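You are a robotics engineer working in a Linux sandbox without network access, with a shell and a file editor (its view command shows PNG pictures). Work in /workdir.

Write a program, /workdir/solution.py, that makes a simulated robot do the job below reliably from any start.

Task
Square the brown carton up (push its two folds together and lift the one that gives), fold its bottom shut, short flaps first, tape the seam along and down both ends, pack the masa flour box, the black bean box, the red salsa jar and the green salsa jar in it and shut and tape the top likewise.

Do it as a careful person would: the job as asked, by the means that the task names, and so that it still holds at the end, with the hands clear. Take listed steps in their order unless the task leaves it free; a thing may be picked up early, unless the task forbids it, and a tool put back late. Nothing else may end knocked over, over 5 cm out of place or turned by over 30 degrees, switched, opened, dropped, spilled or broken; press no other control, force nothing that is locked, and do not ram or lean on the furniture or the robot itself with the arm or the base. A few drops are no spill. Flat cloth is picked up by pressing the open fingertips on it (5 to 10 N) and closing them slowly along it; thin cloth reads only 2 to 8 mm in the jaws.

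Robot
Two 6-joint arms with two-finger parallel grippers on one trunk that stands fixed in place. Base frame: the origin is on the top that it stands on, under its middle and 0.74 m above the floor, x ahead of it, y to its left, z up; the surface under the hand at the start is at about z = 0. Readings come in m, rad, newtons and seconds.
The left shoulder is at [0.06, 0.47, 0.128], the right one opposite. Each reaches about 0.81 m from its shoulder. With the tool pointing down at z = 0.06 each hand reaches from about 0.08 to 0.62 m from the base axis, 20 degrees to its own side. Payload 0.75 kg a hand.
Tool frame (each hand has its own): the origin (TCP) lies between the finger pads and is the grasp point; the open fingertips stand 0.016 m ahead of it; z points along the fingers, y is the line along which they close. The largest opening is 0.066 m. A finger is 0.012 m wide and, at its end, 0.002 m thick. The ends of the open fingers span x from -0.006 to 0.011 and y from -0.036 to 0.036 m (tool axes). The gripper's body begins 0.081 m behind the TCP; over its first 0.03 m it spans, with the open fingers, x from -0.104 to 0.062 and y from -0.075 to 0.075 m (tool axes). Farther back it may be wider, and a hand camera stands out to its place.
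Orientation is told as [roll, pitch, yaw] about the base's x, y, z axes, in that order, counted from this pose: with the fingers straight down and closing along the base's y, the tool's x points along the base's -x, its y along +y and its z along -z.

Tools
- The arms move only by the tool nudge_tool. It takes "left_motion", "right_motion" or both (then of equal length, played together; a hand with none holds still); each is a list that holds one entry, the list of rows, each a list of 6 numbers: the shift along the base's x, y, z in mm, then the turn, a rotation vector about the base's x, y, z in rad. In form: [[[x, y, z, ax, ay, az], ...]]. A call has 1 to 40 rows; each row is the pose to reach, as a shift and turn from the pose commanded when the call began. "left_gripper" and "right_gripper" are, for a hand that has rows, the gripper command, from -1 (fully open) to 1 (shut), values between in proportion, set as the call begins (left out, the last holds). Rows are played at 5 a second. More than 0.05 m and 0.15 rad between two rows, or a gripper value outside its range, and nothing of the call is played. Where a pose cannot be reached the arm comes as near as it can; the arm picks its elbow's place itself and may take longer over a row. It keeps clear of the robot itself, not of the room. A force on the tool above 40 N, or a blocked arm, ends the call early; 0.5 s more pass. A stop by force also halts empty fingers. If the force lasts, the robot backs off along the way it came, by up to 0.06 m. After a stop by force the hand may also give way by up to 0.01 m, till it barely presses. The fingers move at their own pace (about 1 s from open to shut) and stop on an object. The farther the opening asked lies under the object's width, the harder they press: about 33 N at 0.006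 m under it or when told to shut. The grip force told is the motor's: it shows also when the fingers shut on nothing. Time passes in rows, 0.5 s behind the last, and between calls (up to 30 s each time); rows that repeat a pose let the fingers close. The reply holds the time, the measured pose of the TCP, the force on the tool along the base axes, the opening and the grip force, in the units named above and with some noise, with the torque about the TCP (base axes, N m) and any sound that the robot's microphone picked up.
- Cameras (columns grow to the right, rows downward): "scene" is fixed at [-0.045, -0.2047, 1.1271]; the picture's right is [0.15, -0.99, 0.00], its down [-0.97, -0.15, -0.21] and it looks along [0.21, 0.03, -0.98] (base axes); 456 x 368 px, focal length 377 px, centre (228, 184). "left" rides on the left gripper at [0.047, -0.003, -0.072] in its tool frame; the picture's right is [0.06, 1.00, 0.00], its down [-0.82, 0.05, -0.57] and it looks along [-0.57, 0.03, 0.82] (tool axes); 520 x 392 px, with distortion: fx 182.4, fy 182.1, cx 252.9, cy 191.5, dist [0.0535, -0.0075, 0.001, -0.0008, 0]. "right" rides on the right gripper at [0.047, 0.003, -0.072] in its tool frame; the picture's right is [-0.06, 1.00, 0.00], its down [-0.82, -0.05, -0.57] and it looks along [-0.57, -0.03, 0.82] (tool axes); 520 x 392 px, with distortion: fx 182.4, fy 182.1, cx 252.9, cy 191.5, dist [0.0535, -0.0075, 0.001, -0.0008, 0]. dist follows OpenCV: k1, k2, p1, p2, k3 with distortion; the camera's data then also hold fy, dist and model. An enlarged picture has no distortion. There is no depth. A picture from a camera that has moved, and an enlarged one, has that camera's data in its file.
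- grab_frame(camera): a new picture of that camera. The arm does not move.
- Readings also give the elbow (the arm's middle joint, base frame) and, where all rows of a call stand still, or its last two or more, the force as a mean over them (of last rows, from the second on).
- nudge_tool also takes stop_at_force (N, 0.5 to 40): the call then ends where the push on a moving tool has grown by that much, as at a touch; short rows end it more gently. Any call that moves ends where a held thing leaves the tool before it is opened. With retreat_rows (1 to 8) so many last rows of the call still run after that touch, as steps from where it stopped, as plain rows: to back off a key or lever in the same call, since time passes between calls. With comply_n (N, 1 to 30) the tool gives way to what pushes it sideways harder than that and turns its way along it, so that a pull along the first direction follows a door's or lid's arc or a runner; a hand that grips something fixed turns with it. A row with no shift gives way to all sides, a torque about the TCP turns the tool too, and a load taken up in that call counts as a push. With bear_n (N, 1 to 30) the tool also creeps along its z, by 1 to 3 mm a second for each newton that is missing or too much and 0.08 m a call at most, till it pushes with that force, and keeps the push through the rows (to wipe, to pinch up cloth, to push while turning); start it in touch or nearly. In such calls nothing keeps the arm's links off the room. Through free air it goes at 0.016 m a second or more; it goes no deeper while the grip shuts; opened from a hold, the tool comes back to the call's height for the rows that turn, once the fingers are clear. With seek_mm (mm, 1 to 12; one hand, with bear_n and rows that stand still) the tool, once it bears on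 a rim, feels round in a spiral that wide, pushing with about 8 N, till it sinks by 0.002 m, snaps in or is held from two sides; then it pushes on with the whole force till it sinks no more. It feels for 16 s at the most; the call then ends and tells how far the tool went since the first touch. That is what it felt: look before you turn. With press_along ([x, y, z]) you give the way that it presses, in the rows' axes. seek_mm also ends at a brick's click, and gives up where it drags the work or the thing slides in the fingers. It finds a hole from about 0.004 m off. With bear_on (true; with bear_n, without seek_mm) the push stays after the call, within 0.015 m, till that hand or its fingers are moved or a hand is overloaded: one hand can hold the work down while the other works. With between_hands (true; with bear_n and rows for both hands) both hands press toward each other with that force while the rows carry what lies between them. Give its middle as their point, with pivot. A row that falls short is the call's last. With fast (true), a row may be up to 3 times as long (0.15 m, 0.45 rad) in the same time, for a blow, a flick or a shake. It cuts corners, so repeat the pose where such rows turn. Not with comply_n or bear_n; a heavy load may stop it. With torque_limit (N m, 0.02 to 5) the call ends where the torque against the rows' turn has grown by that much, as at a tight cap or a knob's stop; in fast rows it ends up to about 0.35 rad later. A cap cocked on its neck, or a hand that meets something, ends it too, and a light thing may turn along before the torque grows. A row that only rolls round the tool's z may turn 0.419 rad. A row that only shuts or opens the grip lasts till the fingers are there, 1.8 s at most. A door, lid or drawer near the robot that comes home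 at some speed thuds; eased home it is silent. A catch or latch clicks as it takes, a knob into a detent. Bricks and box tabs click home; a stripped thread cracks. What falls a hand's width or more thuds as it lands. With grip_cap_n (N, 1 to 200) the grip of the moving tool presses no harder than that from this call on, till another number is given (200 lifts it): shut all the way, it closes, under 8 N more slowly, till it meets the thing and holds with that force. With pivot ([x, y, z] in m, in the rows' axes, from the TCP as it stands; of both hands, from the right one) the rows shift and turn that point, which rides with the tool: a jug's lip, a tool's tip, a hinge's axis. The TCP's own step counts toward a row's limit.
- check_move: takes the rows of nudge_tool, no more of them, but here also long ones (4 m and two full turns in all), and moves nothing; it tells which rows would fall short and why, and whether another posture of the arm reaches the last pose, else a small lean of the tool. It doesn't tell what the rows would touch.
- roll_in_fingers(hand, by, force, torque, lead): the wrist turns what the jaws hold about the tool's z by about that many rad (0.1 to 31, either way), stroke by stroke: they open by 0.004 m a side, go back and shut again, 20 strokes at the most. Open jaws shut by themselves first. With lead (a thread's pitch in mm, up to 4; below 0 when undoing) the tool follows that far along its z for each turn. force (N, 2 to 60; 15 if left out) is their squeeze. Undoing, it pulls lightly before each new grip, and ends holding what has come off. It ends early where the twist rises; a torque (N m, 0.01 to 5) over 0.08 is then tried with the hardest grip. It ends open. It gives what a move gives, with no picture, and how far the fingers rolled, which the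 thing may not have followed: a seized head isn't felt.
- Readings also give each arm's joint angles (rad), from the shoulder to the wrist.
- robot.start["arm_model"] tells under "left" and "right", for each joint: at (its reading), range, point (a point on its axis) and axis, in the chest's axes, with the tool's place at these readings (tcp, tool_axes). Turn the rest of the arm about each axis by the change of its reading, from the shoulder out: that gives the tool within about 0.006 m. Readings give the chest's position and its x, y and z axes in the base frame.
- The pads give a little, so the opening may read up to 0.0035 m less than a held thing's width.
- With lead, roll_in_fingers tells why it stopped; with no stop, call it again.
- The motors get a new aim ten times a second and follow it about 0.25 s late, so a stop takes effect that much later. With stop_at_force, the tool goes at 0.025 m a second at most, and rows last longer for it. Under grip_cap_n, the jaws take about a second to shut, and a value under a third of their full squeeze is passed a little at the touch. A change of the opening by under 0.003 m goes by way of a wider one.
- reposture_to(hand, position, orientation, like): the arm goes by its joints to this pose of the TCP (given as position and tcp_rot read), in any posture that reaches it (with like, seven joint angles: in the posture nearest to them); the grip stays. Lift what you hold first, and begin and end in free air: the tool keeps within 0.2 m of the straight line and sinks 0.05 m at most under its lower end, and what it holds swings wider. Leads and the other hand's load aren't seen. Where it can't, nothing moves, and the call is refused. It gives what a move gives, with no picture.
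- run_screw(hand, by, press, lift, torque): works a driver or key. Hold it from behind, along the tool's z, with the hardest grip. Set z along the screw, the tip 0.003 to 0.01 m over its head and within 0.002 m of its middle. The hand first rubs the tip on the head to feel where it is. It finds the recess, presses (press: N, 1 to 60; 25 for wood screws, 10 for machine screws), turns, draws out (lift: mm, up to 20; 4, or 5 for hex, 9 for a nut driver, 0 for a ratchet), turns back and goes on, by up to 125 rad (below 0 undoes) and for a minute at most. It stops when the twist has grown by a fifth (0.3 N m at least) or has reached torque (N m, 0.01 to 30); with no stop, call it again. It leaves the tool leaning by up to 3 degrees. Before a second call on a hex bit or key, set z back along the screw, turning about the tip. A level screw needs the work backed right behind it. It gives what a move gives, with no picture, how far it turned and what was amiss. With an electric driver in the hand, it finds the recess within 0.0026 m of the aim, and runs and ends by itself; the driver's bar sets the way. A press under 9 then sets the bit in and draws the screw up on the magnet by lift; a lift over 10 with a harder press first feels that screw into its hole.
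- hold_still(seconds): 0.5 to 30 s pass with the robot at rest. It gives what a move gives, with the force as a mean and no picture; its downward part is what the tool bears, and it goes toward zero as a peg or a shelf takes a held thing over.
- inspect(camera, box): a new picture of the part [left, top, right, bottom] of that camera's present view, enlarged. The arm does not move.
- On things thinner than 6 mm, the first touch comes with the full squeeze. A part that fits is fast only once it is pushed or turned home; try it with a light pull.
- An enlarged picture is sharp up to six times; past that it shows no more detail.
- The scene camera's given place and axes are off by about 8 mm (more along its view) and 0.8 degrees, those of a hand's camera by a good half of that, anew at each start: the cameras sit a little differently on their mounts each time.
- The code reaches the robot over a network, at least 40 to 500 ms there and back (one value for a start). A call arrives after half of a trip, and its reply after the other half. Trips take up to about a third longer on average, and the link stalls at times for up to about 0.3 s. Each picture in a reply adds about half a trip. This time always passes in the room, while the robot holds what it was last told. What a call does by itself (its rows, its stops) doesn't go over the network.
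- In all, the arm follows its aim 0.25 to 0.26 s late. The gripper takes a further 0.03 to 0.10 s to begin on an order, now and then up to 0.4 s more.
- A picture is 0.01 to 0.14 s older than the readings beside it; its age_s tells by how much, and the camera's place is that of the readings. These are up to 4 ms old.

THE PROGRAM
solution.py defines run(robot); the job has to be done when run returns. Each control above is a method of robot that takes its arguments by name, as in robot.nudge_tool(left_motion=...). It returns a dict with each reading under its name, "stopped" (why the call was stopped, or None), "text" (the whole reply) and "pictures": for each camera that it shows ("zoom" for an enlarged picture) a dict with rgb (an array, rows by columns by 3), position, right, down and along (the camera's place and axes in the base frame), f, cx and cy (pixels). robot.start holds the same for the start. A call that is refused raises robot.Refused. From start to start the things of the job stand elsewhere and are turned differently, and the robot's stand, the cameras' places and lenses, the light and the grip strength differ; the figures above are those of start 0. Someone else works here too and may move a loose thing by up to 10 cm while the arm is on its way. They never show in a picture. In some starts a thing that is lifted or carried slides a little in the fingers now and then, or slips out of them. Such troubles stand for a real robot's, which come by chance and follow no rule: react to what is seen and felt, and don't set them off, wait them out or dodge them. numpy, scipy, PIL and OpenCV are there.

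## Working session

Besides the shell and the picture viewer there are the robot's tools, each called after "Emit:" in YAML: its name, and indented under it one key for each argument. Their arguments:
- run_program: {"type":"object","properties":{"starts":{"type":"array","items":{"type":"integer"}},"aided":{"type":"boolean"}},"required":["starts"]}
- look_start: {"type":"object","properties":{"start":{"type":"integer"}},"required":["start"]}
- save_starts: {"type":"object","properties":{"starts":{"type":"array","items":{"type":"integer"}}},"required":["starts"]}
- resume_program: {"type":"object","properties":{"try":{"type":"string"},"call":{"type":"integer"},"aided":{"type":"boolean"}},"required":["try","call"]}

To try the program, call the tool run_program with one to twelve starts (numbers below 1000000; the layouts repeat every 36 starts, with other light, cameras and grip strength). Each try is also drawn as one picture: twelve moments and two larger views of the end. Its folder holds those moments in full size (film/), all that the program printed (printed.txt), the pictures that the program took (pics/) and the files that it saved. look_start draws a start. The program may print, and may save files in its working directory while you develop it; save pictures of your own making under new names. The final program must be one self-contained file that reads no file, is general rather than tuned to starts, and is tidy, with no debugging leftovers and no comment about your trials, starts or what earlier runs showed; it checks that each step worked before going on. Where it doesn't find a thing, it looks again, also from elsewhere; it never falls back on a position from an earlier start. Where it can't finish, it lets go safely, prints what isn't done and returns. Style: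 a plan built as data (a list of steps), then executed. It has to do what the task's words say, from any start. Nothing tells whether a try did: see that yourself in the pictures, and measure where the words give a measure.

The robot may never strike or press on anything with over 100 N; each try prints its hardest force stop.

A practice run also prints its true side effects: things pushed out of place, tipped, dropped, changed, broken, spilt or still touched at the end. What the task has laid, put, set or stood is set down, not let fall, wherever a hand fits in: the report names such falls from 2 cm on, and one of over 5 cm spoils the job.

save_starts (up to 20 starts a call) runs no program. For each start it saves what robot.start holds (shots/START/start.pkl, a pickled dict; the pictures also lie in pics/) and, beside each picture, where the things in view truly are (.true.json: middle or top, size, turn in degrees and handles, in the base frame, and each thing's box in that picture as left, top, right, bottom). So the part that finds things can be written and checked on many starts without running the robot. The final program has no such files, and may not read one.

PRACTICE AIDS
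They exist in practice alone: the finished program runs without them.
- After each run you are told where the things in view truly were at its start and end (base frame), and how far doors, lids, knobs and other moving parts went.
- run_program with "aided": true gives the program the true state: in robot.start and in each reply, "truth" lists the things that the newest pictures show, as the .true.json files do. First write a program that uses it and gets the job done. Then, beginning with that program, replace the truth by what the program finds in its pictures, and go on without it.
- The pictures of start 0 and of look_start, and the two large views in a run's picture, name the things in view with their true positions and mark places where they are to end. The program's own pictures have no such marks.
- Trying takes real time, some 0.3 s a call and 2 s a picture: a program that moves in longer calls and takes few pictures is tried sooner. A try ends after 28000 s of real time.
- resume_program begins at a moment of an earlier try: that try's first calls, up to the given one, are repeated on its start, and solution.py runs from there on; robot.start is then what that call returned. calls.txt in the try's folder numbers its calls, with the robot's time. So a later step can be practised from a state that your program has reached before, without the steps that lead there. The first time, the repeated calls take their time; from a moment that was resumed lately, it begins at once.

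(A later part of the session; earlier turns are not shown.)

Emit:
run_program:
  starts: [18,19,20,21,22,23,24,25,26,27]
  aided: false

```text
start 18: the program ran to its end; ended at 1455 s after 711 calls; force stops 0; side effects: none; picture: runs/093_start18/film.png
truly, at the start (base frame, m): masa flour box middle [0.229, 0.12, 0.038], turned 58.0 degrees; brown carton inside top [0.052, -0.245, 0.079], turned -90.0 degrees; black bean box middle [0.379, -0.1, 0.033], turned -162.0 degrees; red salsa jar middle [0.335, 0.088, 0.036], turned -138.0 degrees; green salsa jar middle [0.111, -0.037, 0.036], turned 158.0 degrees; carton leaflet middle [0.531, -0.3, 0.133], turned -90.0 degrees; red tape gun middle [0.315, -0.443, 0.029], turned -86.0 degrees; brown carton back top flap middle [0.186, -0.395, 0.011], turned to 0.0 degrees (shut 90.0, open 0.0); brown carton front top flap middle [0.186, -0.245, 0.002], turned to 0.0 degrees (shut 90.0, open 0.0); brown carton left top flap middle [0.182, -0.215, 0.008], turned to 0.0 degrees (shut 90.0, open 0.0); brown carton back wall middle [0.097, -0.395, 0.011], turned to 178.0 degrees (shut 90.0, open 0.0); brown carton left wall middle [0.097, -0.215, 0.008], turned to 2.0 degrees (shut 90.0, open 0.0)
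truly, at the end (base frame, m): brown carton middle [0.208, 0.091, 0.052], turned 21.0 degrees; red tape gun middle [0.315, -0.447, 0.029], turned -86.0 degrees; brown carton front top flap middle [0.222, 0.055, 0.103], turned to 90.1 degrees (shut 90.0, open 0.0); brown carton right top flap middle [0.3, 0.044, 0.099], turned to 90.0 degrees (shut 90.0, open 0.0); carton leaflet middle [0.531, -0.3, 0.133], turned -90.0 degrees; brown carton back top flap middle [0.25, -0.017, 0.103], turned to 90.3 degrees (shut 90.0, open 0.0); brown carton left top flap middle [0.171, -0.005, 0.099], turned to 90.0 degrees (shut 90.0, open 0.0); brown carton back wall middle [0.263, -0.052, 0.052], turned to 90.4 degrees (shut 90.0, open 0.0); brown carton left wall middle [0.136, -0.018, 0.052], turned to 89.6 degrees (shut 90.0, open 0.0)
truly, parts that move: brown carton back top flap turns from 90 (shut) to 0 (open) degrees: 0 at the start, -81.1 to 90.3 on the way, 90.3 at the end; brown carton front top flap turns from 90 (shut) to 0 (open) degrees: 0 at the start, -84.7 to 90.9 on the way, 90.1 at the end; brown carton left top flap turns from 90 (shut) to 0 (open) degrees: 0 at the start, -36.5 to 104.2 on the way, 90 at the end; brown carton back wall turns from 90 (shut) to 0 (open) degrees: 178 at the start, 45 to 178 on the way, 90.4 at the end; brown carton left wall turns from 90 (shut) to 0 (open) degrees: 2 at the start, 2 to 135 on the way, 89.6 at the end; brown carton back bottom flap turns from 90 (shut) to 0 (open) degrees: 0 at the start, -0.8 to 90.9 on the way, 90 at the end; brown carton front bottom flap turns from 90 (shut) to 0 (open) degrees: 0 at the start, -0.7 to 90.3 on the way, 90 at the end; brown carton left bottom flap turns from 90 (shut) to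 0 (open) degrees: 0 at the start, 0 to 104.6 on the way, 89.7 at the end
The carton is packed and taped.

start 19: the program ran to its end; ended at 1282 s after 706 calls; force stops 0; side effects: none; picture: runs/093_start19/film.png
truly, at the start (base frame, m): masa flour box middle [0.123, -0.01, 0.038], turned -62.0 degrees; brown carton inside top [0.029, -0.277, 0.079], turned -72.0 degrees; black bean box middle [0.352, -0.213, 0.033], turned -20.0 degrees; red salsa jar middle [0.275, 0.121, 0.036], turned -164.0 degrees; green salsa jar middle [0.319, -0.1, 0.036], turned 82.0 degrees; red tape gun middle [0.315, -0.443, 0.029], turned -86.0 degrees; brown carton back top flap middle [0.203, -0.377, 0.011], turned to 0.0 degrees (shut 90.0, open 0.0); brown carton back wall middle [0.118, -0.405, 0.011], turned to 178.0 degrees (shut 90.0, open 0.0); brown carton back bottom flap middle [0.034, -0.433, 0.011], turned to 0.0 degrees (shut 90.0, open 0.0); brown carton front top flap middle [0.155, -0.235, 0.002], turned to 0.0 degrees (shut 90.0, open 0.0); carton leaflet middle [0.567, -0.227, 0.133], turned -77.0 degrees; brown carton left top flap middle [0.142, -0.207, 0.008], turned to 0.0 degrees (shut 90.0, open 0.0); brown carton left wall middle [0.062, -0.234, 0.008], turned to 2.0 degrees (shut 90.0, open 0.0)
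truly, at the end (base frame, m): brown carton middle [0.204, 0.092, 0.052], turned 23.0 degrees; red tape gun middle [0.315, -0.451, 0.029], turned -85.0 degrees; brown carton front top flap middle [0.219, 0.057, 0.103], turned to 90.1 degrees (shut 90.0, open 0.0); brown carton right top flap middle [0.298, 0.048, 0.099], turned to 90.0 degrees (shut 90.0, open 0.0); brown carton back top flap middle [0.249, -0.015, 0.103], turned to 90.3 degrees (shut 90.0, open 0.0); brown carton left top flap middle [0.171, -0.005, 0.099], turned to 90.0 degrees (shut 90.0, open 0.0); brown carton back wall middle [0.264, -0.05, 0.052], turned to 90.2 degrees (shut 90.0, open 0.0); carton leaflet middle [0.567, -0.227, 0.133], turned -77.0 degrees; brown carton left wall middle [0.136, -0.02, 0.052], turned to 89.8 degrees (shut 90.0, open 0.0)
truly, parts that move: brown carton back top flap turns from 90 (shut) to 0 (open) degrees: 0 at the start, -80.1 to 90.3 on the way, 90.3 at the end; brown carton back wall turns from 90 (shut) to 0 (open) degrees: 178 at the start, 45 to 178 on the way, 90.2 at the end; brown carton back bottom flap turns from 90 (shut) to 0 (open) degrees: 0 at the start, -0.3 to 91 on the way, 90 at the end; brown carton front top flap turns from 90 (shut) to 0 (open) degrees: 0 at the start, -84 to 90.7 on the way, 90.1 at the end; brown carton left top flap turns from 90 (shut) to 0 (open) degrees: 0 at the start, -38.6 to 104.3 on the way, 90 at the end; brown carton left wall turns from 90 (shut) to 0 (open) degrees: 2 at the start, 2 to 135 on the way, 89.8 at the end; brown carton front bottom flap turns from 90 (shut) to 0 (open) degrees: 0 at the start, -0.3 to 90.3 on the way, 90 at the end; brown carton left bottom flap turns from 90 (shut) to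 0 (open) degrees: 0 at the start, 0 to 103.2 on the way, 89.7 at the end
The carton is packed and taped.

start 20: the program ran to its end; ended at 1424 s after 705 calls; force stops 0; side effects: none; picture: runs/093_start20/film.png
truly, at the start (base frame, m): masa flour box middle [0.144, 0.004, 0.038], turned 134.0 degrees; brown carton inside top [0.098, -0.224, 0.079], turned -106.0 degrees; black bean box middle [0.406, -0.178, 0.033], turned 55.0 degrees; red salsa jar middle [0.278, -0.052, 0.036], turned 131.0 degrees; green salsa jar middle [0.395, 0.006, 0.036], turned -5.0 degrees; red tape gun middle [0.33, -0.433, 0.029], turned -92.0 degrees; brown carton back top flap middle [0.183, -0.405, 0.011], turned to 0.0 degrees (shut 90.0, open 0.0); brown carton front top flap middle [0.226, -0.261, 0.002], turned to 0.0 degrees (shut 90.0, open 0.0); brown carton left top flap middle [0.231, -0.231, 0.008], turned to 0.0 degrees (shut 90.0, open 0.0); brown carton back wall middle [0.098, -0.38, 0.011], turned to 178.0 degrees (shut 90.0, open 0.0); brown carton left wall middle [0.149, -0.207, 0.008], turned to 2.0 degrees (shut 90.0, open 0.0); carton leaflet middle [0.592, -0.267, 0.133], turned -86.0 degrees; brown carton back bottom flap middle [0.013, -0.355, 0.011], turned to 0.0 degrees (shut 90.0, open 0.0); brown carton front bottom flap middle [0.055, -0.211, 0.002], turned to 0.0 degrees (shut 90.0, open 0.0); brown carton left bottom flap middle [0.068, -0.183, 0.008], turned to 0.0 degrees (shut 90.0, open 0.0)
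truly, at the end (base frame, m): brown carton middle [0.21, 0.089, 0.052], turned 22.0 degrees; red tape gun middle [0.328, -0.438, 0.029], turned -91.0 degrees; brown carton front top flap middle [0.224, 0.054, 0.103], turned to 90.1 degrees (shut 90.0, open 0.0); brown carton right top flap middle [0.302, 0.044, 0.099], turned to 90.0 degrees (shut 90.0, open 0.0); brown carton back top flap middle [0.253, -0.018, 0.103], turned to 90.3 degrees (shut 90.0, open 0.0); brown carton left top flap middle [0.175, -0.008, 0.099], turned to 90.0 degrees (shut 90.0, open 0.0); brown carton back wall middle [0.268, -0.053, 0.052], turned to 90.1 degrees (shut 90.0, open 0.0); carton leaflet middle [0.592, -0.267, 0.133], turned -86.0 degrees; brown carton left wall middle [0.14, -0.022, 0.052], turned to 89.9 degrees (shut 90.0, open 0.0)
truly, parts that move: brown carton back top flap turns from 90 (shut) to 0 (open) degrees: 0 at the start, -81.7 to 90.3 on the way, 90.3 at the end; brown carton front top flap turns from 90 (shut) to 0 (open) degrees: 0 at the start, -81.9 to 90.8 on the way, 90.1 at the end; brown carton left top flap turns from 90 (shut) to 0 (open) degrees: 0 at the start, -42.6 to 104.3 on the way, 90 at the end; brown carton back wall turns from 90 (shut) to 0 (open) degrees: 178 at the start, 45 to 178 on the way, 90.1 at the end; brown carton left wall turns from 90 (shut) to 0 (open) degrees: 2 at the start, 2 to 135 on the way, 89.9 at the end; brown carton back bottom flap turns from 90 (shut) to 0 (open) degrees: 0 at the start, -0.6 to 90.9 on the way, 90 at the end; brown carton front bottom flap turns from 90 (shut) to 0 (open) degrees: 0 at the start, -0.6 to 90.3 on the way, 90 at the end; brown carton left bottom flap turns from 90 (shut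) to 0 (open) degrees: 0 at the start, 0 to 101.9 on the way, 89.7 at the end
The carton is packed and taped.

start 21: the program ran to its end; ended at 1425 s after 789 calls; force stops 0; side effects: none; picture: runs/093_start21/film.png
truly, at the start (base frame, m): masa flour box middle [0.316, 0.109, 0.038], turned -92.0 degrees; brown carton inside top [0.118, -0.285, 0.079], turned -106.0 degrees; black bean box middle [0.336, -0.066, 0.033], turned 146.0 degrees; red salsa jar middle [0.103, -0.06, 0.036], turned 43.0 degrees; green salsa jar middle [0.143, 0.075, 0.036], turned 115.0 degrees; red tape gun middle [0.321, -0.395, 0.029], turned -92.0 degrees; brown carton back top flap middle [0.205, -0.465, 0.011], turned to 0.0 degrees (shut 90.0, open 0.0); brown carton front top flap middle [0.246, -0.321, 0.002], turned to 0.0 degrees (shut 90.0, open 0.0); brown carton left top flap middle [0.251, -0.291, 0.008], turned to 0.0 degrees (shut 90.0, open 0.0); brown carton back wall middle [0.119, -0.441, 0.011], turned to 178.0 degrees (shut 90.0, open 0.0); carton leaflet middle [0.579, -0.314, 0.133], turned -105.0 degrees; brown carton left wall middle [0.169, -0.268, 0.008], turned to 2.0 degrees (shut 90.0, open 0.0); brown carton back bottom flap middle [0.034, -0.417, 0.011], turned to 0.0 degrees (shut 90.0, open 0.0); brown carton front bottom flap middle [0.075, -0.272, 0.002], turned to 0.0 degrees (shut 90.0, open 0.0); brown carton left bottom flap middle [0.087, -0.245, 0.008], turned to 0.0 degrees (shut 90.0, open 0.0)
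truly, at the end (base frame, m): brown carton middle [0.209, 0.084, 0.052], turned 21.0 degrees; red tape gun middle [0.322, -0.4, 0.029], turned -91.0 degrees; brown carton front top flap middle [0.222, 0.049, 0.103], turned to 90.1 degrees (shut 90.0, open 0.0); brown carton right top flap middle [0.302, 0.037, 0.099], turned to 90.0 degrees (shut 90.0, open 0.0); carton leaflet middle [0.579, -0.314, 0.133], turned -105.0 degrees; brown carton left top flap middle [0.173, -0.01, 0.099], turned to 90.0 degrees (shut 90.0, open 0.0); brown carton back top flap middle [0.252, -0.022, 0.103], turned to 90.3 degrees (shut 90.0, open 0.0); brown carton back wall middle [0.266, -0.058, 0.052], turned to 91.4 degrees (shut 90.0, open 0.0)
truly, parts that move: brown carton back top flap turns from 90 (shut) to 0 (open) degrees: 0 at the start, -78 to 90.3 on the way, 90.3 at the end; brown carton front top flap turns from 90 (shut) to 0 (open) degrees: 0 at the start, -81.3 to 90.8 on the way, 90.1 at the end; brown carton left top flap turns from 90 (shut) to 0 (open) degrees: 0 at the start, -41.9 to 104.2 on the way, 90 at the end; brown carton back wall turns from 90 (shut) to 0 (open) degrees: 178 at the start, 45 to 178 on the way, 91.4 at the end; brown carton left wall turns from 90 (shut) to 0 (open) degrees: 2 at the start, 2 to 135 on the way, 88.6 at the end; brown carton back bottom flap turns from 90 (shut) to 0 (open) degrees: 0 at the start, -0.1 to 90.5 on the way, 90 at the end; brown carton front bottom flap turns from 90 (shut) to 0 (open) degrees: 0 at the start, -0.1 to 90.3 on the way, 90 at the end; brown carton left bottom flap turns from 90 (shut) to 0 (open) degrees: 0 at the start, 0 to 105.4 on the way, 89.7 at the end
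Could not clear the table: the black bean box is out of reach.
The carton is packed and taped.

start 22: the program ran to its end; ended at 1322 s after 735 calls; force stops 0; side effects: none; picture: runs/093_start22/film.png
truly, at the start (base frame, m): masa flour box middle [0.369, -0.109, 0.038], turned -172.0 degrees; brown carton inside top [0.022, -0.277, 0.079], turned -87.0 degrees; black bean box middle [0.208, -0.079, 0.033], turned -17.0 degrees; red salsa jar middle [0.115, -0.117, 0.036], turned -110.0 degrees; green salsa jar middle [0.171, 0.049, 0.036], turned 4.0 degrees; brown carton left top flap middle [0.15, -0.241, 0.008], turned to 0.0 degrees (shut 90.0, open 0.0); brown carton front top flap middle [0.156, -0.27, 0.002], turned to 0.0 degrees (shut 90.0, open 0.0); red tape gun middle [0.345, -0.457, 0.029], turned -87.0 degrees; brown carton back top flap middle [0.163, -0.42, 0.011], turned to 0.0 degrees (shut 90.0, open 0.0); carton leaflet middle [0.553, -0.277, 0.133], turned -95.0 degrees; brown carton left wall middle [0.065, -0.245, 0.008], turned to 2.0 degrees (shut 90.0, open 0.0); brown carton back wall middle [0.074, -0.424, 0.011], turned to 178.0 degrees (shut 90.0, open 0.0); brown carton left bottom flap middle [-0.019, -0.248, 0.008], turned to 0.0 degrees (shut 90.0, open 0.0); brown carton front bottom flap middle [-0.022, -0.279, 0.002], turned to 0.0 degrees (shut 90.0, open 0.0)
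truly, at the end (base frame, m): red tape gun middle [0.342, -0.465, 0.029], turned -86.0 degrees; brown carton front top flap middle [0.214, 0.048, 0.103], turned to 90.1 degrees (shut 90.0, open 0.0); carton leaflet middle [0.553, -0.277, 0.133], turned -95.0 degrees; brown carton back top flap middle [0.243, -0.024, 0.103], turned to 90.3 degrees (shut 90.0, open 0.0); brown carton left top flap middle [0.165, -0.013, 0.099], turned to 90.0 degrees (shut 90.0, open 0.0); brown carton back wall middle [0.257, -0.059, 0.052], turned to 90.4 degrees (shut 90.0, open 0.0); brown carton left wall middle [0.129, -0.027, 0.052], turned to 89.6 degrees (shut 90.0, open 0.0)
truly, parts that move: brown carton left top flap turns from 90 (shut) to 0 (open) degrees: 0 at the start, -39 to 104.3 on the way, 90 at the end; brown carton front top flap turns from 90 (shut) to 0 (open) degrees: 0 at the start, -84 to 90.9 on the way, 90.1 at the end; brown carton back top flap turns from 90 (shut) to 0 (open) degrees: 0 at the start, -79 to 90.3 on the way, 90.3 at the end; brown carton left wall turns from 90 (shut) to 0 (open) degrees: 2 at the start, 2 to 135 on the way, 89.6 at the end; brown carton back wall turns from 90 (shut) to 0 (open) degrees: 178 at the start, 45 to 178 on the way, 90.4 at the end; brown carton left bottom flap turns from 90 (shut) to 0 (open) degrees: 0 at the start, 0 to 104.6 on the way, 89.7 at the end; brown carton front bottom flap turns from 90 (shut) to 0 (open) degrees: 0 at the start, -0.6 to 90.3 on the way, 90 at the end; brown carton back bottom flap turns from 90 (shut) to 0 (open) degrees: 0 at the start, -0.7 to 90.8 on the way, 90 at the end
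The carton is packed and taped.

start 23: the program ran to its end; ended at 1321 s after 773 calls; force stops 3, the hardest at 51 N; side effects: green salsa jar was let fall 4 cm into its place; picture: runs/093_start23/film.png
truly, at the start (base frame, m): masa flour box middle [0.137, 0.013, 0.038], turned 31.0 degrees; brown carton inside top [0.045, -0.287, 0.079], turned -101.0 degrees; black bean box middle [0.139, -0.089, 0.033], turned -150.0 degrees; red salsa jar middle [0.307, -0.211, 0.036], turned -4.0 degrees; green salsa jar middle [0.287, 0.089, 0.036], turned 101.0 degrees; red tape gun middle [0.332, -0.431, 0.029], turned -88.0 degrees; carton leaflet middle [0.546, -0.244, 0.133], turned -90.0 degrees; brown carton back top flap middle [0.148, -0.459, 0.011], turned to 0.0 degrees (shut 90.0, open 0.0); brown carton front top flap middle [0.176, -0.311, 0.002], turned to 0.0 degrees (shut 90.0, open 0.0); brown carton left top flap middle [0.178, -0.281, 0.008], turned to 0.0 degrees (shut 90.0, open 0.0); brown carton back wall middle [0.06, -0.442, 0.011], turned to 178.0 degrees (shut 90.0, open 0.0); brown carton left wall middle [0.094, -0.265, 0.008], turned to 2.0 degrees (shut 90.0, open 0.0)
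truly, at the end (base frame, m): brown carton middle [0.254, -0.06, 0.052], turned -163.0 degrees; masa flour box middle [0.193, -0.021, 0.045], turned -163.0 degrees; brown carton inside top [0.231, 0.014, 0.008], turned -163.0 degrees; black bean box middle [0.281, 0.01, 0.04], turned 18.0 degrees; red salsa jar middle [0.179, 0.038, 0.043], turned 24.0 degrees; green salsa jar middle [0.347, 0.655, 0.027], turned -120.0 degrees; red tape gun middle [0.33, -0.434, 0.029], turned -86.0 degrees; brown carton back top flap middle [0.198, 0.109, 0.133], turned to -39.3 degrees (shut 90.0, open 0.0); brown carton left top flap middle [0.341, 0.048, 0.136], turned to -15.6 degrees (shut 90.0, open 0.0); brown carton back wall middle [0.205, 0.086, 0.052], turned to 91.1 degrees (shut 90.0, open 0.0); brown carton front top flap middle [0.261, -0.083, 0.132], turned to -39.7 degrees (shut 90.0, open 0.0); brown carton left wall middle [0.331, 0.045, 0.052], turned to 88.9 degrees (shut 90.0, open 0.0); carton leaflet middle [0.546, -0.244, 0.133], turned -90.0 degrees; brown carton back bottom flap middle [0.217, 0.05, 0.002], turned to 90.1 degrees (shut 90.0, open 0.0); brown carton left bottom flap middle [0.295, 0.033, 0.006], turned to 89.8 degrees (shut 90.0, open 0.0); brown carton right top flap middle [0.117, -0.022, 0.136], turned to -16.3 degrees (shut 90.0, open 0.0)
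truly, parts that move: brown carton back top flap turns from 90 (shut) to 0 (open) degrees: 0 at the start, -81.2 to 4.1 on the way, -39.3 at the end; brown carton front top flap turns from 90 (shut) to 0 (open) degrees: 0 at the start, -81.7 to 2.2 on the way, -39.7 at the end; brown carton left top flap turns from 90 (shut) to 0 (open) degrees: 0 at the start, -37 to 0 on the way, -15.6 at the end; brown carton back wall turns from 90 (shut) to 0 (open) degrees: 178 at the start, 45 to 178 on the way, 91.1 at the end; brown carton left wall turns from 90 (shut) to 0 (open) degrees: 2 at the start, 2 to 135 on the way, 88.9 at the end; brown carton back bottom flap turns from 90 (shut) to 0 (open) degrees: 0 at the start, -0.3 to 90.7 on the way, 90.1 at the end; brown carton front bottom flap turns from 90 (shut) to 0 (open) degrees: 0 at the start, -0.3 to 90.3 on the way, 90.2 at the end; brown carton left bottom flap turns from 90 (shut) to 0 (open) degrees: 0 at the start, 0 to 105.9 on the way, 89.8 at the end
Could not square the carton up and stand it on its top: a move ended early (stopped in row 12 (left hand): the force on the tool passed its limit at 51 N (the readings are from after the stop); the commanded pose is now the measured one).
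Could not square the carton up and stand it on its top: a move ended early (stopped in row 3 (left hand): the force on the tool passed its limit at 46 N (the readings are from after the stop); the commanded pose is now the measured one).
Could not square the carton up and stand it on its top: a move ended early (stopped in row 3 (left hand): the force on the tool passed its limit at 50 N (the readings are from after the stop); the commanded pose is now the measured one).
Could not pack the green salsa jar: a move ended early (stopped in row 1 (left hand): the held thing left the tool; the commanded pose is now the measured one).
Could not pack the green salsa jar: one of the goods could not be found.
Could not pack the green salsa jar: one of the goods could not be found.
Could not pack the green salsa jar: one of the goods could not be found.
Could not pack the green salsa jar: one of the goods could not be found.
Not done: pack the green salsa jar; shut the top; tape the top seam and one end; put the tape gun back; tape the other end of the top; put the tape gun back; take the hands clear.

start 24: the program ran to its end; ended at 1348 s after 688 calls; force stops 0; side effects: none; picture: runs/093_start24/film.png
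truly, at the start (base frame, m): masa flour box middle [0.11, 0.039, 0.038], turned 106.0 degrees; brown carton inside top [0.029, -0.196, 0.079], turned -113.0 degrees; black bean box middle [0.25, -0.16, 0.033], turned -96.0 degrees; red salsa jar middle [0.247, -0.064, 0.036], turned 144.0 degrees; green salsa jar middle [0.263, 0.075, 0.036], turned -96.0 degrees; red tape gun middle [0.273, -0.378, 0.029], turned -91.0 degrees; carton leaflet middle [0.481, -0.195, 0.133], turned -94.0 degrees; brown carton left top flap middle [0.16, -0.219, 0.008], turned to 0.0 degrees (shut 90.0, open 0.0); brown carton front top flap middle [0.152, -0.248, 0.002], turned to 0.0 degrees (shut 90.0, open 0.0); brown carton back top flap middle [0.093, -0.386, 0.011], turned to 0.0 degrees (shut 90.0, open 0.0); brown carton left wall middle [0.082, -0.185, 0.008], turned to 2.0 degrees (shut 90.0, open 0.0); brown carton back wall middle [0.012, -0.351, 0.011], turned to 178.0 degrees (shut 90.0, open 0.0)
truly, at the end (base frame, m): brown carton middle [0.204, 0.082, 0.052], turned 22.0 degrees; red tape gun middle [0.275, -0.384, 0.029], turned -91.0 degrees; brown carton front top flap middle [0.218, 0.046, 0.103], turned to 90.1 degrees (shut 90.0, open 0.0); brown carton right top flap middle [0.298, 0.036, 0.099], turned to 90.0 degrees (shut 90.0, open 0.0); carton leaflet middle [0.481, -0.195, 0.133], turned -94.0 degrees; brown carton back top flap middle [0.251, -0.024, 0.103], turned to 90.3 degrees (shut 90.0, open 0.0); brown carton left top flap middle [0.17, -0.014, 0.099], turned to 90.0 degrees (shut 90.0, open 0.0); brown carton back wall middle [0.265, -0.06, 0.052], turned to 91.4 degrees (shut 90.0, open 0.0); brown carton left wall middle [0.135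, -0.029, 0.052], turned to 88.6 degrees (shut 90.0, open 0.0)
truly, parts that move: brown carton left top flap turns from 90 (shut) to 0 (open) degrees: 0 at the start, -39.3 to 104.3 on the way, 90 at the end; brown carton front top flap turns from 90 (shut) to 0 (open) degrees: 0 at the start, -84.3 to 90.3 on the way, 90.1 at the end; brown carton back top flap turns from 90 (shut) to 0 (open) degrees: 0 at the start, -81 to 90.3 on the way, 90.3 at the end; brown carton left wall turns from 90 (shut) to 0 (open) degrees: 2 at the start, 2 to 135 on the way, 88.6 at the end; brown carton back wall turns from 90 (shut) to 0 (open) degrees: 178 at the start, 45 to 178 on the way, 91.4 at the end; brown carton back bottom flap turns from 90 (shut) to 0 (open) degrees: 0 at the start, 0 to 90.5 on the way, 90 at the end; brown carton front bottom flap turns from 90 (shut) to 0 (open) degrees: 0 at the start, 0 to 90.3 on the way, 90 at the end; brown carton left bottom flap turns from 90 (shut) to 0 (open) degrees: 0 at the start, 0 to 105.9 on the way, 89.7 at the end
The carton is packed and taped.

start 25: the program ran to its end; ended at 1373 s after 729 calls; force stops 0; side effects: none; picture: runs/093_start25/film.png
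truly, at the start (base frame, m): masa flour box middle [0.353, -0.346, 0.038], turned 1.0 degrees; brown carton inside top [0.011, -0.241, 0.079], turned -73.0 degrees; black bean box middle [0.293, -0.18, 0.033], turned -59.0 degrees; red salsa jar middle [0.325, -0.045, 0.036], turned 135.0 degrees; green salsa jar middle [0.104, -0.021, 0.036], turned -21.0 degrees; brown carton back top flap middle [0.181, -0.347, 0.011], turned to 0.0 degrees (shut 90.0, open 0.0); brown carton back wall middle [0.096, -0.372, 0.011], turned to 178.0 degrees (shut 90.0, open 0.0); brown carton front top flap middle [0.139, -0.203, 0.002], turned to 0.0 degrees (shut 90.0, open 0.0); carton leaflet middle [0.553, -0.309, 0.133], turned -97.0 degrees; brown carton left top flap middle [0.126, -0.175, 0.008], turned to 0.0 degrees (shut 90.0, open 0.0); red tape gun middle [0.324, -0.543, 0.029], turned -89.0 degrees; brown carton back bottom flap middle [0.011, -0.397, 0.011], turned to 0.0 degrees (shut 90.0, open 0.0); brown carton left wall middle [0.045, -0.2, 0.008], turned to 2.0 degrees (shut 90.0, open 0.0)
truly, at the end (base frame, m): brown carton middle [0.203, 0.089, 0.052], turned 21.0 degrees; red tape gun middle [0.326, -0.548, 0.029], turned -88.0 degrees; brown carton front top flap middle [0.217, 0.053, 0.103], turned to 90.1 degrees (shut 90.0, open 0.0); brown carton right top flap middle [0.297, 0.042, 0.099], turned to 90.0 degrees (shut 90.0, open 0.0); carton leaflet middle [0.553, -0.309, 0.133], turned -97.0 degrees; brown carton back top flap middle [0.248, -0.017, 0.103], turned to 90.3 degrees (shut 90.0, open 0.0); brown carton left top flap middle [0.169, -0.006, 0.099], turned to 90.0 degrees (shut 90.0, open 0.0); brown carton back wall middle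 [0.262, -0.053, 0.052], turned to 91.2 degrees (shut 90.0, open 0.0); brown carton left wall middle [0.133, -0.021, 0.052], turned to 88.8 degrees (shut 90.0, open 0.0)
truly, parts that move: brown carton back top flap turns from 90 (shut) to 0 (open) degrees: 0 at the start, -83.7 to 90.3 on the way, 90.3 at the end; brown carton back wall turns from 90 (shut) to 0 (open) degrees: 178 at the start, 45 to 178 on the way, 91.2 at the end; brown carton front top flap turns from 90 (shut) to 0 (open) degrees: 0 at the start, -84.4 to 90.9 on the way, 90.1 at the end; brown carton left top flap turns from 90 (shut) to 0 (open) degrees: 0 at the start, -38.1 to 104.3 on the way, 90 at the end; brown carton back bottom flap turns from 90 (shut) to 0 (open) degrees: 0 at the start, -0.9 to 90.7 on the way, 90 at the end; brown carton left wall turns from 90 (shut) to 0 (open) degrees: 2 at the start, 2 to 135 on the way, 88.8 at the end; brown carton front bottom flap turns from 90 (shut) to 0 (open) degrees: 0 at the start, -0.9 to 90.3 on the way, 90 at the end; brown carton left bottom flap turns from 90 (shut) to 0 (open) degrees: 0 at the start, 0 to 104.4 on the way, 89.7 at the end
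The carton is packed and taped.

start 26: the program ran to its end; ended at 1455 s after 743 calls; force stops 0; side effects: none; picture: runs/093_start26/film.png
truly, at the start (base frame, m): masa flour box middle [0.14, 0.018, 0.038], turned -67.0 degrees; brown carton inside top [0.086, -0.285, 0.079], turned -103.0 degrees; black bean box middle [0.26, -0.103, 0.033], turned -49.0 degrees; red salsa jar middle [0.195, 0.167, 0.036], turned 99.0 degrees; green salsa jar middle [0.303, 0.023, 0.036], turned -25.0 degrees; red tape gun middle [0.291, -0.44, 0.029], turned -86.0 degrees; brown carton back top flap middle [0.183, -0.461, 0.011], turned to 0.0 degrees (shut 90.0, open 0.0); brown carton front top flap middle [0.216, -0.314, 0.002], turned to 0.0 degrees (shut 90.0, open 0.0); brown carton left top flap middle [0.219, -0.284, 0.008], turned to 0.0 degrees (shut 90.0, open 0.0); carton leaflet middle [0.556, -0.237, 0.133], turned -102.0 degrees; brown carton back wall middle [0.097, -0.441, 0.011], turned to 178.0 degrees (shut 90.0, open 0.0); brown carton left wall middle [0.136, -0.266, 0.008], turned to 2.0 degrees (shut 90.0, open 0.0); brown carton back bottom flap middle [0.01, -0.422, 0.011], turned to 0.0 degrees (shut 90.0, open 0.0); brown carton left bottom flap middle [0.053, -0.247, 0.008], turned to 0.0 degrees (shut 90.0, open 0.0); brown carton front bottom flap middle [0.043, -0.276, 0.002], turned to 0.0 degrees (shut 90.0, open 0.0)
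truly, at the end (base frame, m): brown carton middle [0.206, 0.085, 0.052], turned 21.0 degrees; red tape gun middle [0.293, -0.448, 0.029], turned -85.0 degrees; brown carton front top flap middle [0.22, 0.05, 0.103], turned to 90.1 degrees (shut 90.0, open 0.0); brown carton back top flap middle [0.248, -0.022, 0.103], turned to 90.3 degrees (shut 90.0, open 0.0); brown carton left top flap middle [0.17, -0.011, 0.099], turned to 90.0 degrees (shut 90.0, open 0.0); brown carton back wall middle [0.262, -0.058, 0.052], turned to 90.4 degrees (shut 90.0, open 0.0); carton leaflet middle [0.556, -0.237, 0.133], turned -102.0 degrees; brown carton left wall middle [0.134, -0.025, 0.052], turned to 89.6 degrees (shut 90.0, open 0.0)
truly, parts that move: brown carton back top flap turns from 90 (shut) to 0 (open) degrees: 0 at the start, -82.2 to 90.3 on the way, 90.3 at the end; brown carton front top flap turns from 90 (shut) to 0 (open) degrees: 0 at the start, -85.4 to 90.6 on the way, 90.1 at the end; brown carton left top flap turns from 90 (shut) to 0 (open) degrees: 0 at the start, -41 to 104.3 on the way, 90 at the end; brown carton back wall turns from 90 (shut) to 0 (open) degrees: 178 at the start, 45 to 178 on the way, 90.4 at the end; brown carton left wall turns from 90 (shut) to 0 (open) degrees: 2 at the start, 2 to 135 on the way, 89.6 at the end; brown carton back bottom flap turns from 90 (shut) to 0 (open) degrees: 0 at the start, -0.7 to 90.8 on the way, 90 at the end; brown carton left bottom flap turns from 90 (shut) to 0 (open) degrees: 0 at the start, 0 to 108 on the way, 89.7 at the end; brown carton front bottom flap turns from 90 (shut) to 0 (open) degrees: 0 at the start, -0.6 to 90.3 on the way, 90 at the end
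Could not tape the bottom seam and one end: a move ended early (stopped in row 8 (right hand): the held thing left the tool; the commanded pose is now the measured one).
Could not shut the top: a finger came down on a short flap.
The carton is packed and taped.

start 27: the program ran to its end; ended at 667 s after 356 calls; force stops 0; side effects: none; picture: runs/093_start27/film.png
truly, at the start (base frame, m): masa flour box middle [0.372, -0.17, 0.038], turned -147.0 degrees; black bean box middle [0.18, -0.087, 0.033], turned -16.0 degrees; red salsa jar middle [0.283, 0.004, 0.036], turned 133.0 degrees; green salsa jar middle [0.169, 0.0, 0.036], turned 157.0 degrees; red tape gun middle [0.315, -0.443, 0.029], turned -86.0 degrees; carton leaflet middle [0.531, -0.3, 0.133], turned -90.0 degrees; brown carton back top flap middle [0.186, -0.395, 0.011], turned to 0.0 degrees (shut 90.0, open 0.0); brown carton back wall middle [0.097, -0.395, 0.011], turned to 178.0 degrees (shut 90.0, open 0.0); brown carton front top flap middle [0.186, -0.245, 0.002], turned to 0.0 degrees (shut 90.0, open 0.0); brown carton left top flap middle [0.182, -0.215, 0.008], turned to 0.0 degrees (shut 90.0, open 0.0); brown carton back bottom flap middle [0.008, -0.395, 0.011], turned to 0.0 degrees (shut 90.0, open 0.0); brown carton left wall middle [0.097, -0.215, 0.008], turned to 2.0 degrees (shut 90.0, open 0.0)
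truly, at the end (base frame, m): brown carton middle [0.189, 0.084, 0.127], turned -154.0 degrees; masa flour box middle [0.413, 0.356, 0.038], turned -18.0 degrees; black bean box middle [0.432, 0.453, 0.033], turned -3.0 degrees; red salsa jar middle [0.393, 0.646, 0.036], turned -133.0 degrees; green salsa jar middle [0.427, 0.551, 0.036], turned -106.0 degrees; red tape gun middle [0.318, -0.442, 0.029], turned -90.0 degrees; brown carton front bottom flap middle [0.202, 0.057, 0.201], turned to 52.3 degrees (shut 90.0, open 0.0); brown carton left bottom flap middle [0.283, 0.045, 0.175], turned to 87.4 degrees (shut 90.0, open 0.0); brown carton front top flap middle [0.189, 0.083, 0.038], turned to 1.3 degrees (shut 90.0, open 0.0); carton leaflet middle [0.531, -0.3, 0.133], turned -90.0 degrees; brown carton back wall middle [0.255, -0.055, 0.127], turned to 90.5 degrees (shut 90.0, open 0.0); brown carton back bottom flap middle [0.241, -0.028, 0.201], turned to 51.9 degrees (shut 90.0, open 0.0); brown carton right bottom flap middle [0.16, -0.015, 0.175], turned to 87.4 degrees (shut 90.0, open 0.0); brown carton right wall middle [0.125, -0.032, 0.127], turned to 89.5 degrees (shut 90.0, open 0.0); brown carton back top flap middle [0.254, -0.054, 0.038], turned to 1.7 degrees (shut 90.0, open 0.0); brown carton right top flap middle [0.125, -0.032, 0.042], turned to 0.1 degrees (shut 90.0, open 0.0)
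truly, parts that move: brown carton back top flap turns from 90 (shut) to 0 (open) degrees: 0 at the start, -0.1 to 4 on the way, 1.7 at the end; brown carton back wall turns from 90 (shut) to 0 (open) degrees: 178 at the start, 45 to 178 on the way, 90.5 at the end; brown carton front top flap turns from 90 (shut) to 0 (open) degrees: 0 at the start, -1.4 to 2.4 on the way, 1.3 at the end; brown carton left top flap turns from 90 (shut) to 0 (open) degrees: 0 at the start, 0 to 0 on the way, 0 at the end; brown carton back bottom flap turns from 90 (shut) to 0 (open) degrees: 0 at the start, -0.5 to 90.7 on the way, 51.9 at the end; brown carton left wall turns from 90 (shut) to 0 (open) degrees: 2 at the start, 2 to 135 on the way, 89.5 at the end; brown carton front bottom flap turns from 90 (shut) to 0 (open) degrees: 0 at the start, -0.6 to 90.3 on the way, 52.3 at the end; brown carton left bottom flap turns from 90 (shut) to 0 (open) degrees: 0 at the start, 0 to 104.6 on the way, 87.4 at the end
Could not tape the bottom seam and one end: the right arm cannot reach [ 0.342 -0.084  0.325].
Could not tape the bottom seam and one end: the right arm cannot reach [ 0.342 -0.084  0.325].
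Could not tape the bottom seam and one end: the right arm cannot reach [ 0.342 -0.084  0.325].
Could not tape the bottom seam and one end: the right arm cannot reach [ 0.342 -0.083  0.325].
Could not tape the bottom seam and one end: the right arm cannot reach [ 0.342 -0.084  0.325].
Not done: tape the bottom seam and one end; put the tape gun back; tape the other end of the bottom; put the tape gun back; turn the carton over; open the top; pack the masa flour box; pack the black bean box; pack the red salsa jar; pack the green salsa jar; shut the top; tape the top seam and one end; put the tape gun back; tape the other end of the top; put the tape gun back; take the hands clear.
```

```bash
cd /workdir; cp solution.py tmp/solution_093.py; sed -n 95,186p dev/kin.py; ls runs/093_start27 runs/093_start23; tail -3 runs/093_start27/calls.txt; ls runs/093_start23/pics | wc -l
```

```text
def corners(middle, half):
    return np.asarray(middle) + np.array([[i, j, k] for i in (-1, 1) for j in (-1, 1) for k in (-1, 1)]) * half


def block(low, high):
    return corners(np.add(low, high) / 2, np.subtract(high, low) / 2)


def disc(x, y, radius, low, high):
    return np.array([radius * heading(a) + (x, y, z) for a in np.arange(16) * np.pi / 8 for z in (low, high)])


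def aim(z, back):
    """Tool axes with the fingers along z and the hand camera on the side of `back`."""
    z = unit(z)
    x = unit(np.asarray(back, float) - z * np.dot(back, z))
    return np.column_stack([x, np.cross(z, x), z])


def blend(A, B, t):
    R = Rot.from_rotvec(rotvec(B[:3, :3] @ A[:3, :3].T) * t).as_matrix() @ A[:3, :3]
    return pose(A[:3, 3] + (B[:3, 3] - A[:3, 3]) * t, R)


def apart(A, B):
    return np.linalg.norm(A[:3, 3] - B[:3, 3]), np.linalg.norm(rotvec(A[:3, :3] @ B[:3, :3].T))


# ---- The arms' joints ----

SHOULDER = {'left': vec(0.06, 0.47, 0.128), 'right': vec(0.06, -0.47, 0.128)}
SIGN = {'left': vec(-1, 1, 1, -1, 1, -1), 'right': vec(1, 1, 1, 1, 1, 1)}
UPPER, FORE, HAND = vec(0.0596, 0, 0.3), 0.3, 0.1998
LOW = vec(-3.054, -1.815, 0.3, -3.054, -1.832, -3.054)
HIGH = vec(3.054, 1.221, 3.106, 3.054, 2.199, 3.054)


def chain(side, q):
    """Tool pose, joint points and joint axes; q is counted as for the right arm."""
    R0 = rz(q[0])
    R1 = R0 @ ry(q[1])
    R2 = R1 @ ry(q[2])
    R3 = R2 @ rz(q[3])
    R4 = R3 @ ry(q[4])
    s = SHOULDER[side]
    e = s + R1 @ UPPER
    w = e + R2[:, 2] * FORE
    T = pose(w + R4[:, 2] * HAND, R4 @ rz(q[5]))
    return T, np.array([s, s, e, w, w, w]), np.array([Z, R0[:, 1], R0[:, 1], R2[:, 2], R3[:, 1], R4[:, 2]])


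def fk(side, q):
    return chain(side, q)[0]


def wrap(a):
    return (a + np.pi) % (2 * np.pi) - np.pi


def ik(side, T, near=None):
    """Joint angles for a tool pose, in the posture nearest to `near`; None if out of reach."""
    w = T[:3, 3] - T[:3, 2] * HAND - SHOULDER[side]
    upper, lead = np.linalg.norm(UPPER), np.arctan2(UPPER[0], UPPER[2])
    r, d = np.hypot(w[0], w[1]), np.linalg.norm(w)
    c = (d * d - upper ** 2 - FORE ** 2) / (2 * upper * FORE)
    if abs(c) > 1:
        return None
    bend = np.arccos(c)
    q0 = bearing(w)
    q1 = np.arctan2(r, w[2]) - np.arctan2(FORE * np.sin(bend), upper + FORE * c) - lead
    q2 = bend + lead
    M = (rz(q0) @ ry(q1 + q2)).T @ T[:3, :3]
    q3, q4, q5 = np.arctan2(M[1, 2], M[0, 2]), np.arccos(np.clip(M[2, 2], -1, 1)), np.arctan2(M[2, 1], -M[2, 0])
    both = [vec(q0, q1, q2, q3, q4, q5), vec(q0, q1, q2, wrap(q3 + np.pi), -q4, wrap(q5 + np.pi))]
    if near is None:
        return min(both, key=lambda q: abs(q[3]))
    for q in both:
        q[[3, 5]] = near[[3, 5]] + wrap(q[[3, 5]] - near[[3, 5]])
    return min(both, key=lambda q: np.abs(q - near).sum())


def postures(side, T):
    """All joint angles within the limits for a tool pose."""
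    q = ik(side, T)
    if q is None:
        return []
    flipped = vec(*q[:3], wrap(q[3] + np.pi), -q[4], wrap(q[5] + np.pi))
    return [p for p in (q, flipped) if margin(p) > 0]


def margin(q):
    return -1.0 if q is None else min((q - LOW).min(), (HIGH - q).min())
runs/093_start23:
calls.txt
film
film.png
pics
printed.txt
solution.py

runs/093_start27:
calls.txt
film
film.png
pics
printed.txt
solution.py
354 660.3 s nudge_tool
355 662.8 s nudge_tool
356 667.2 s nudge_tool
348
```

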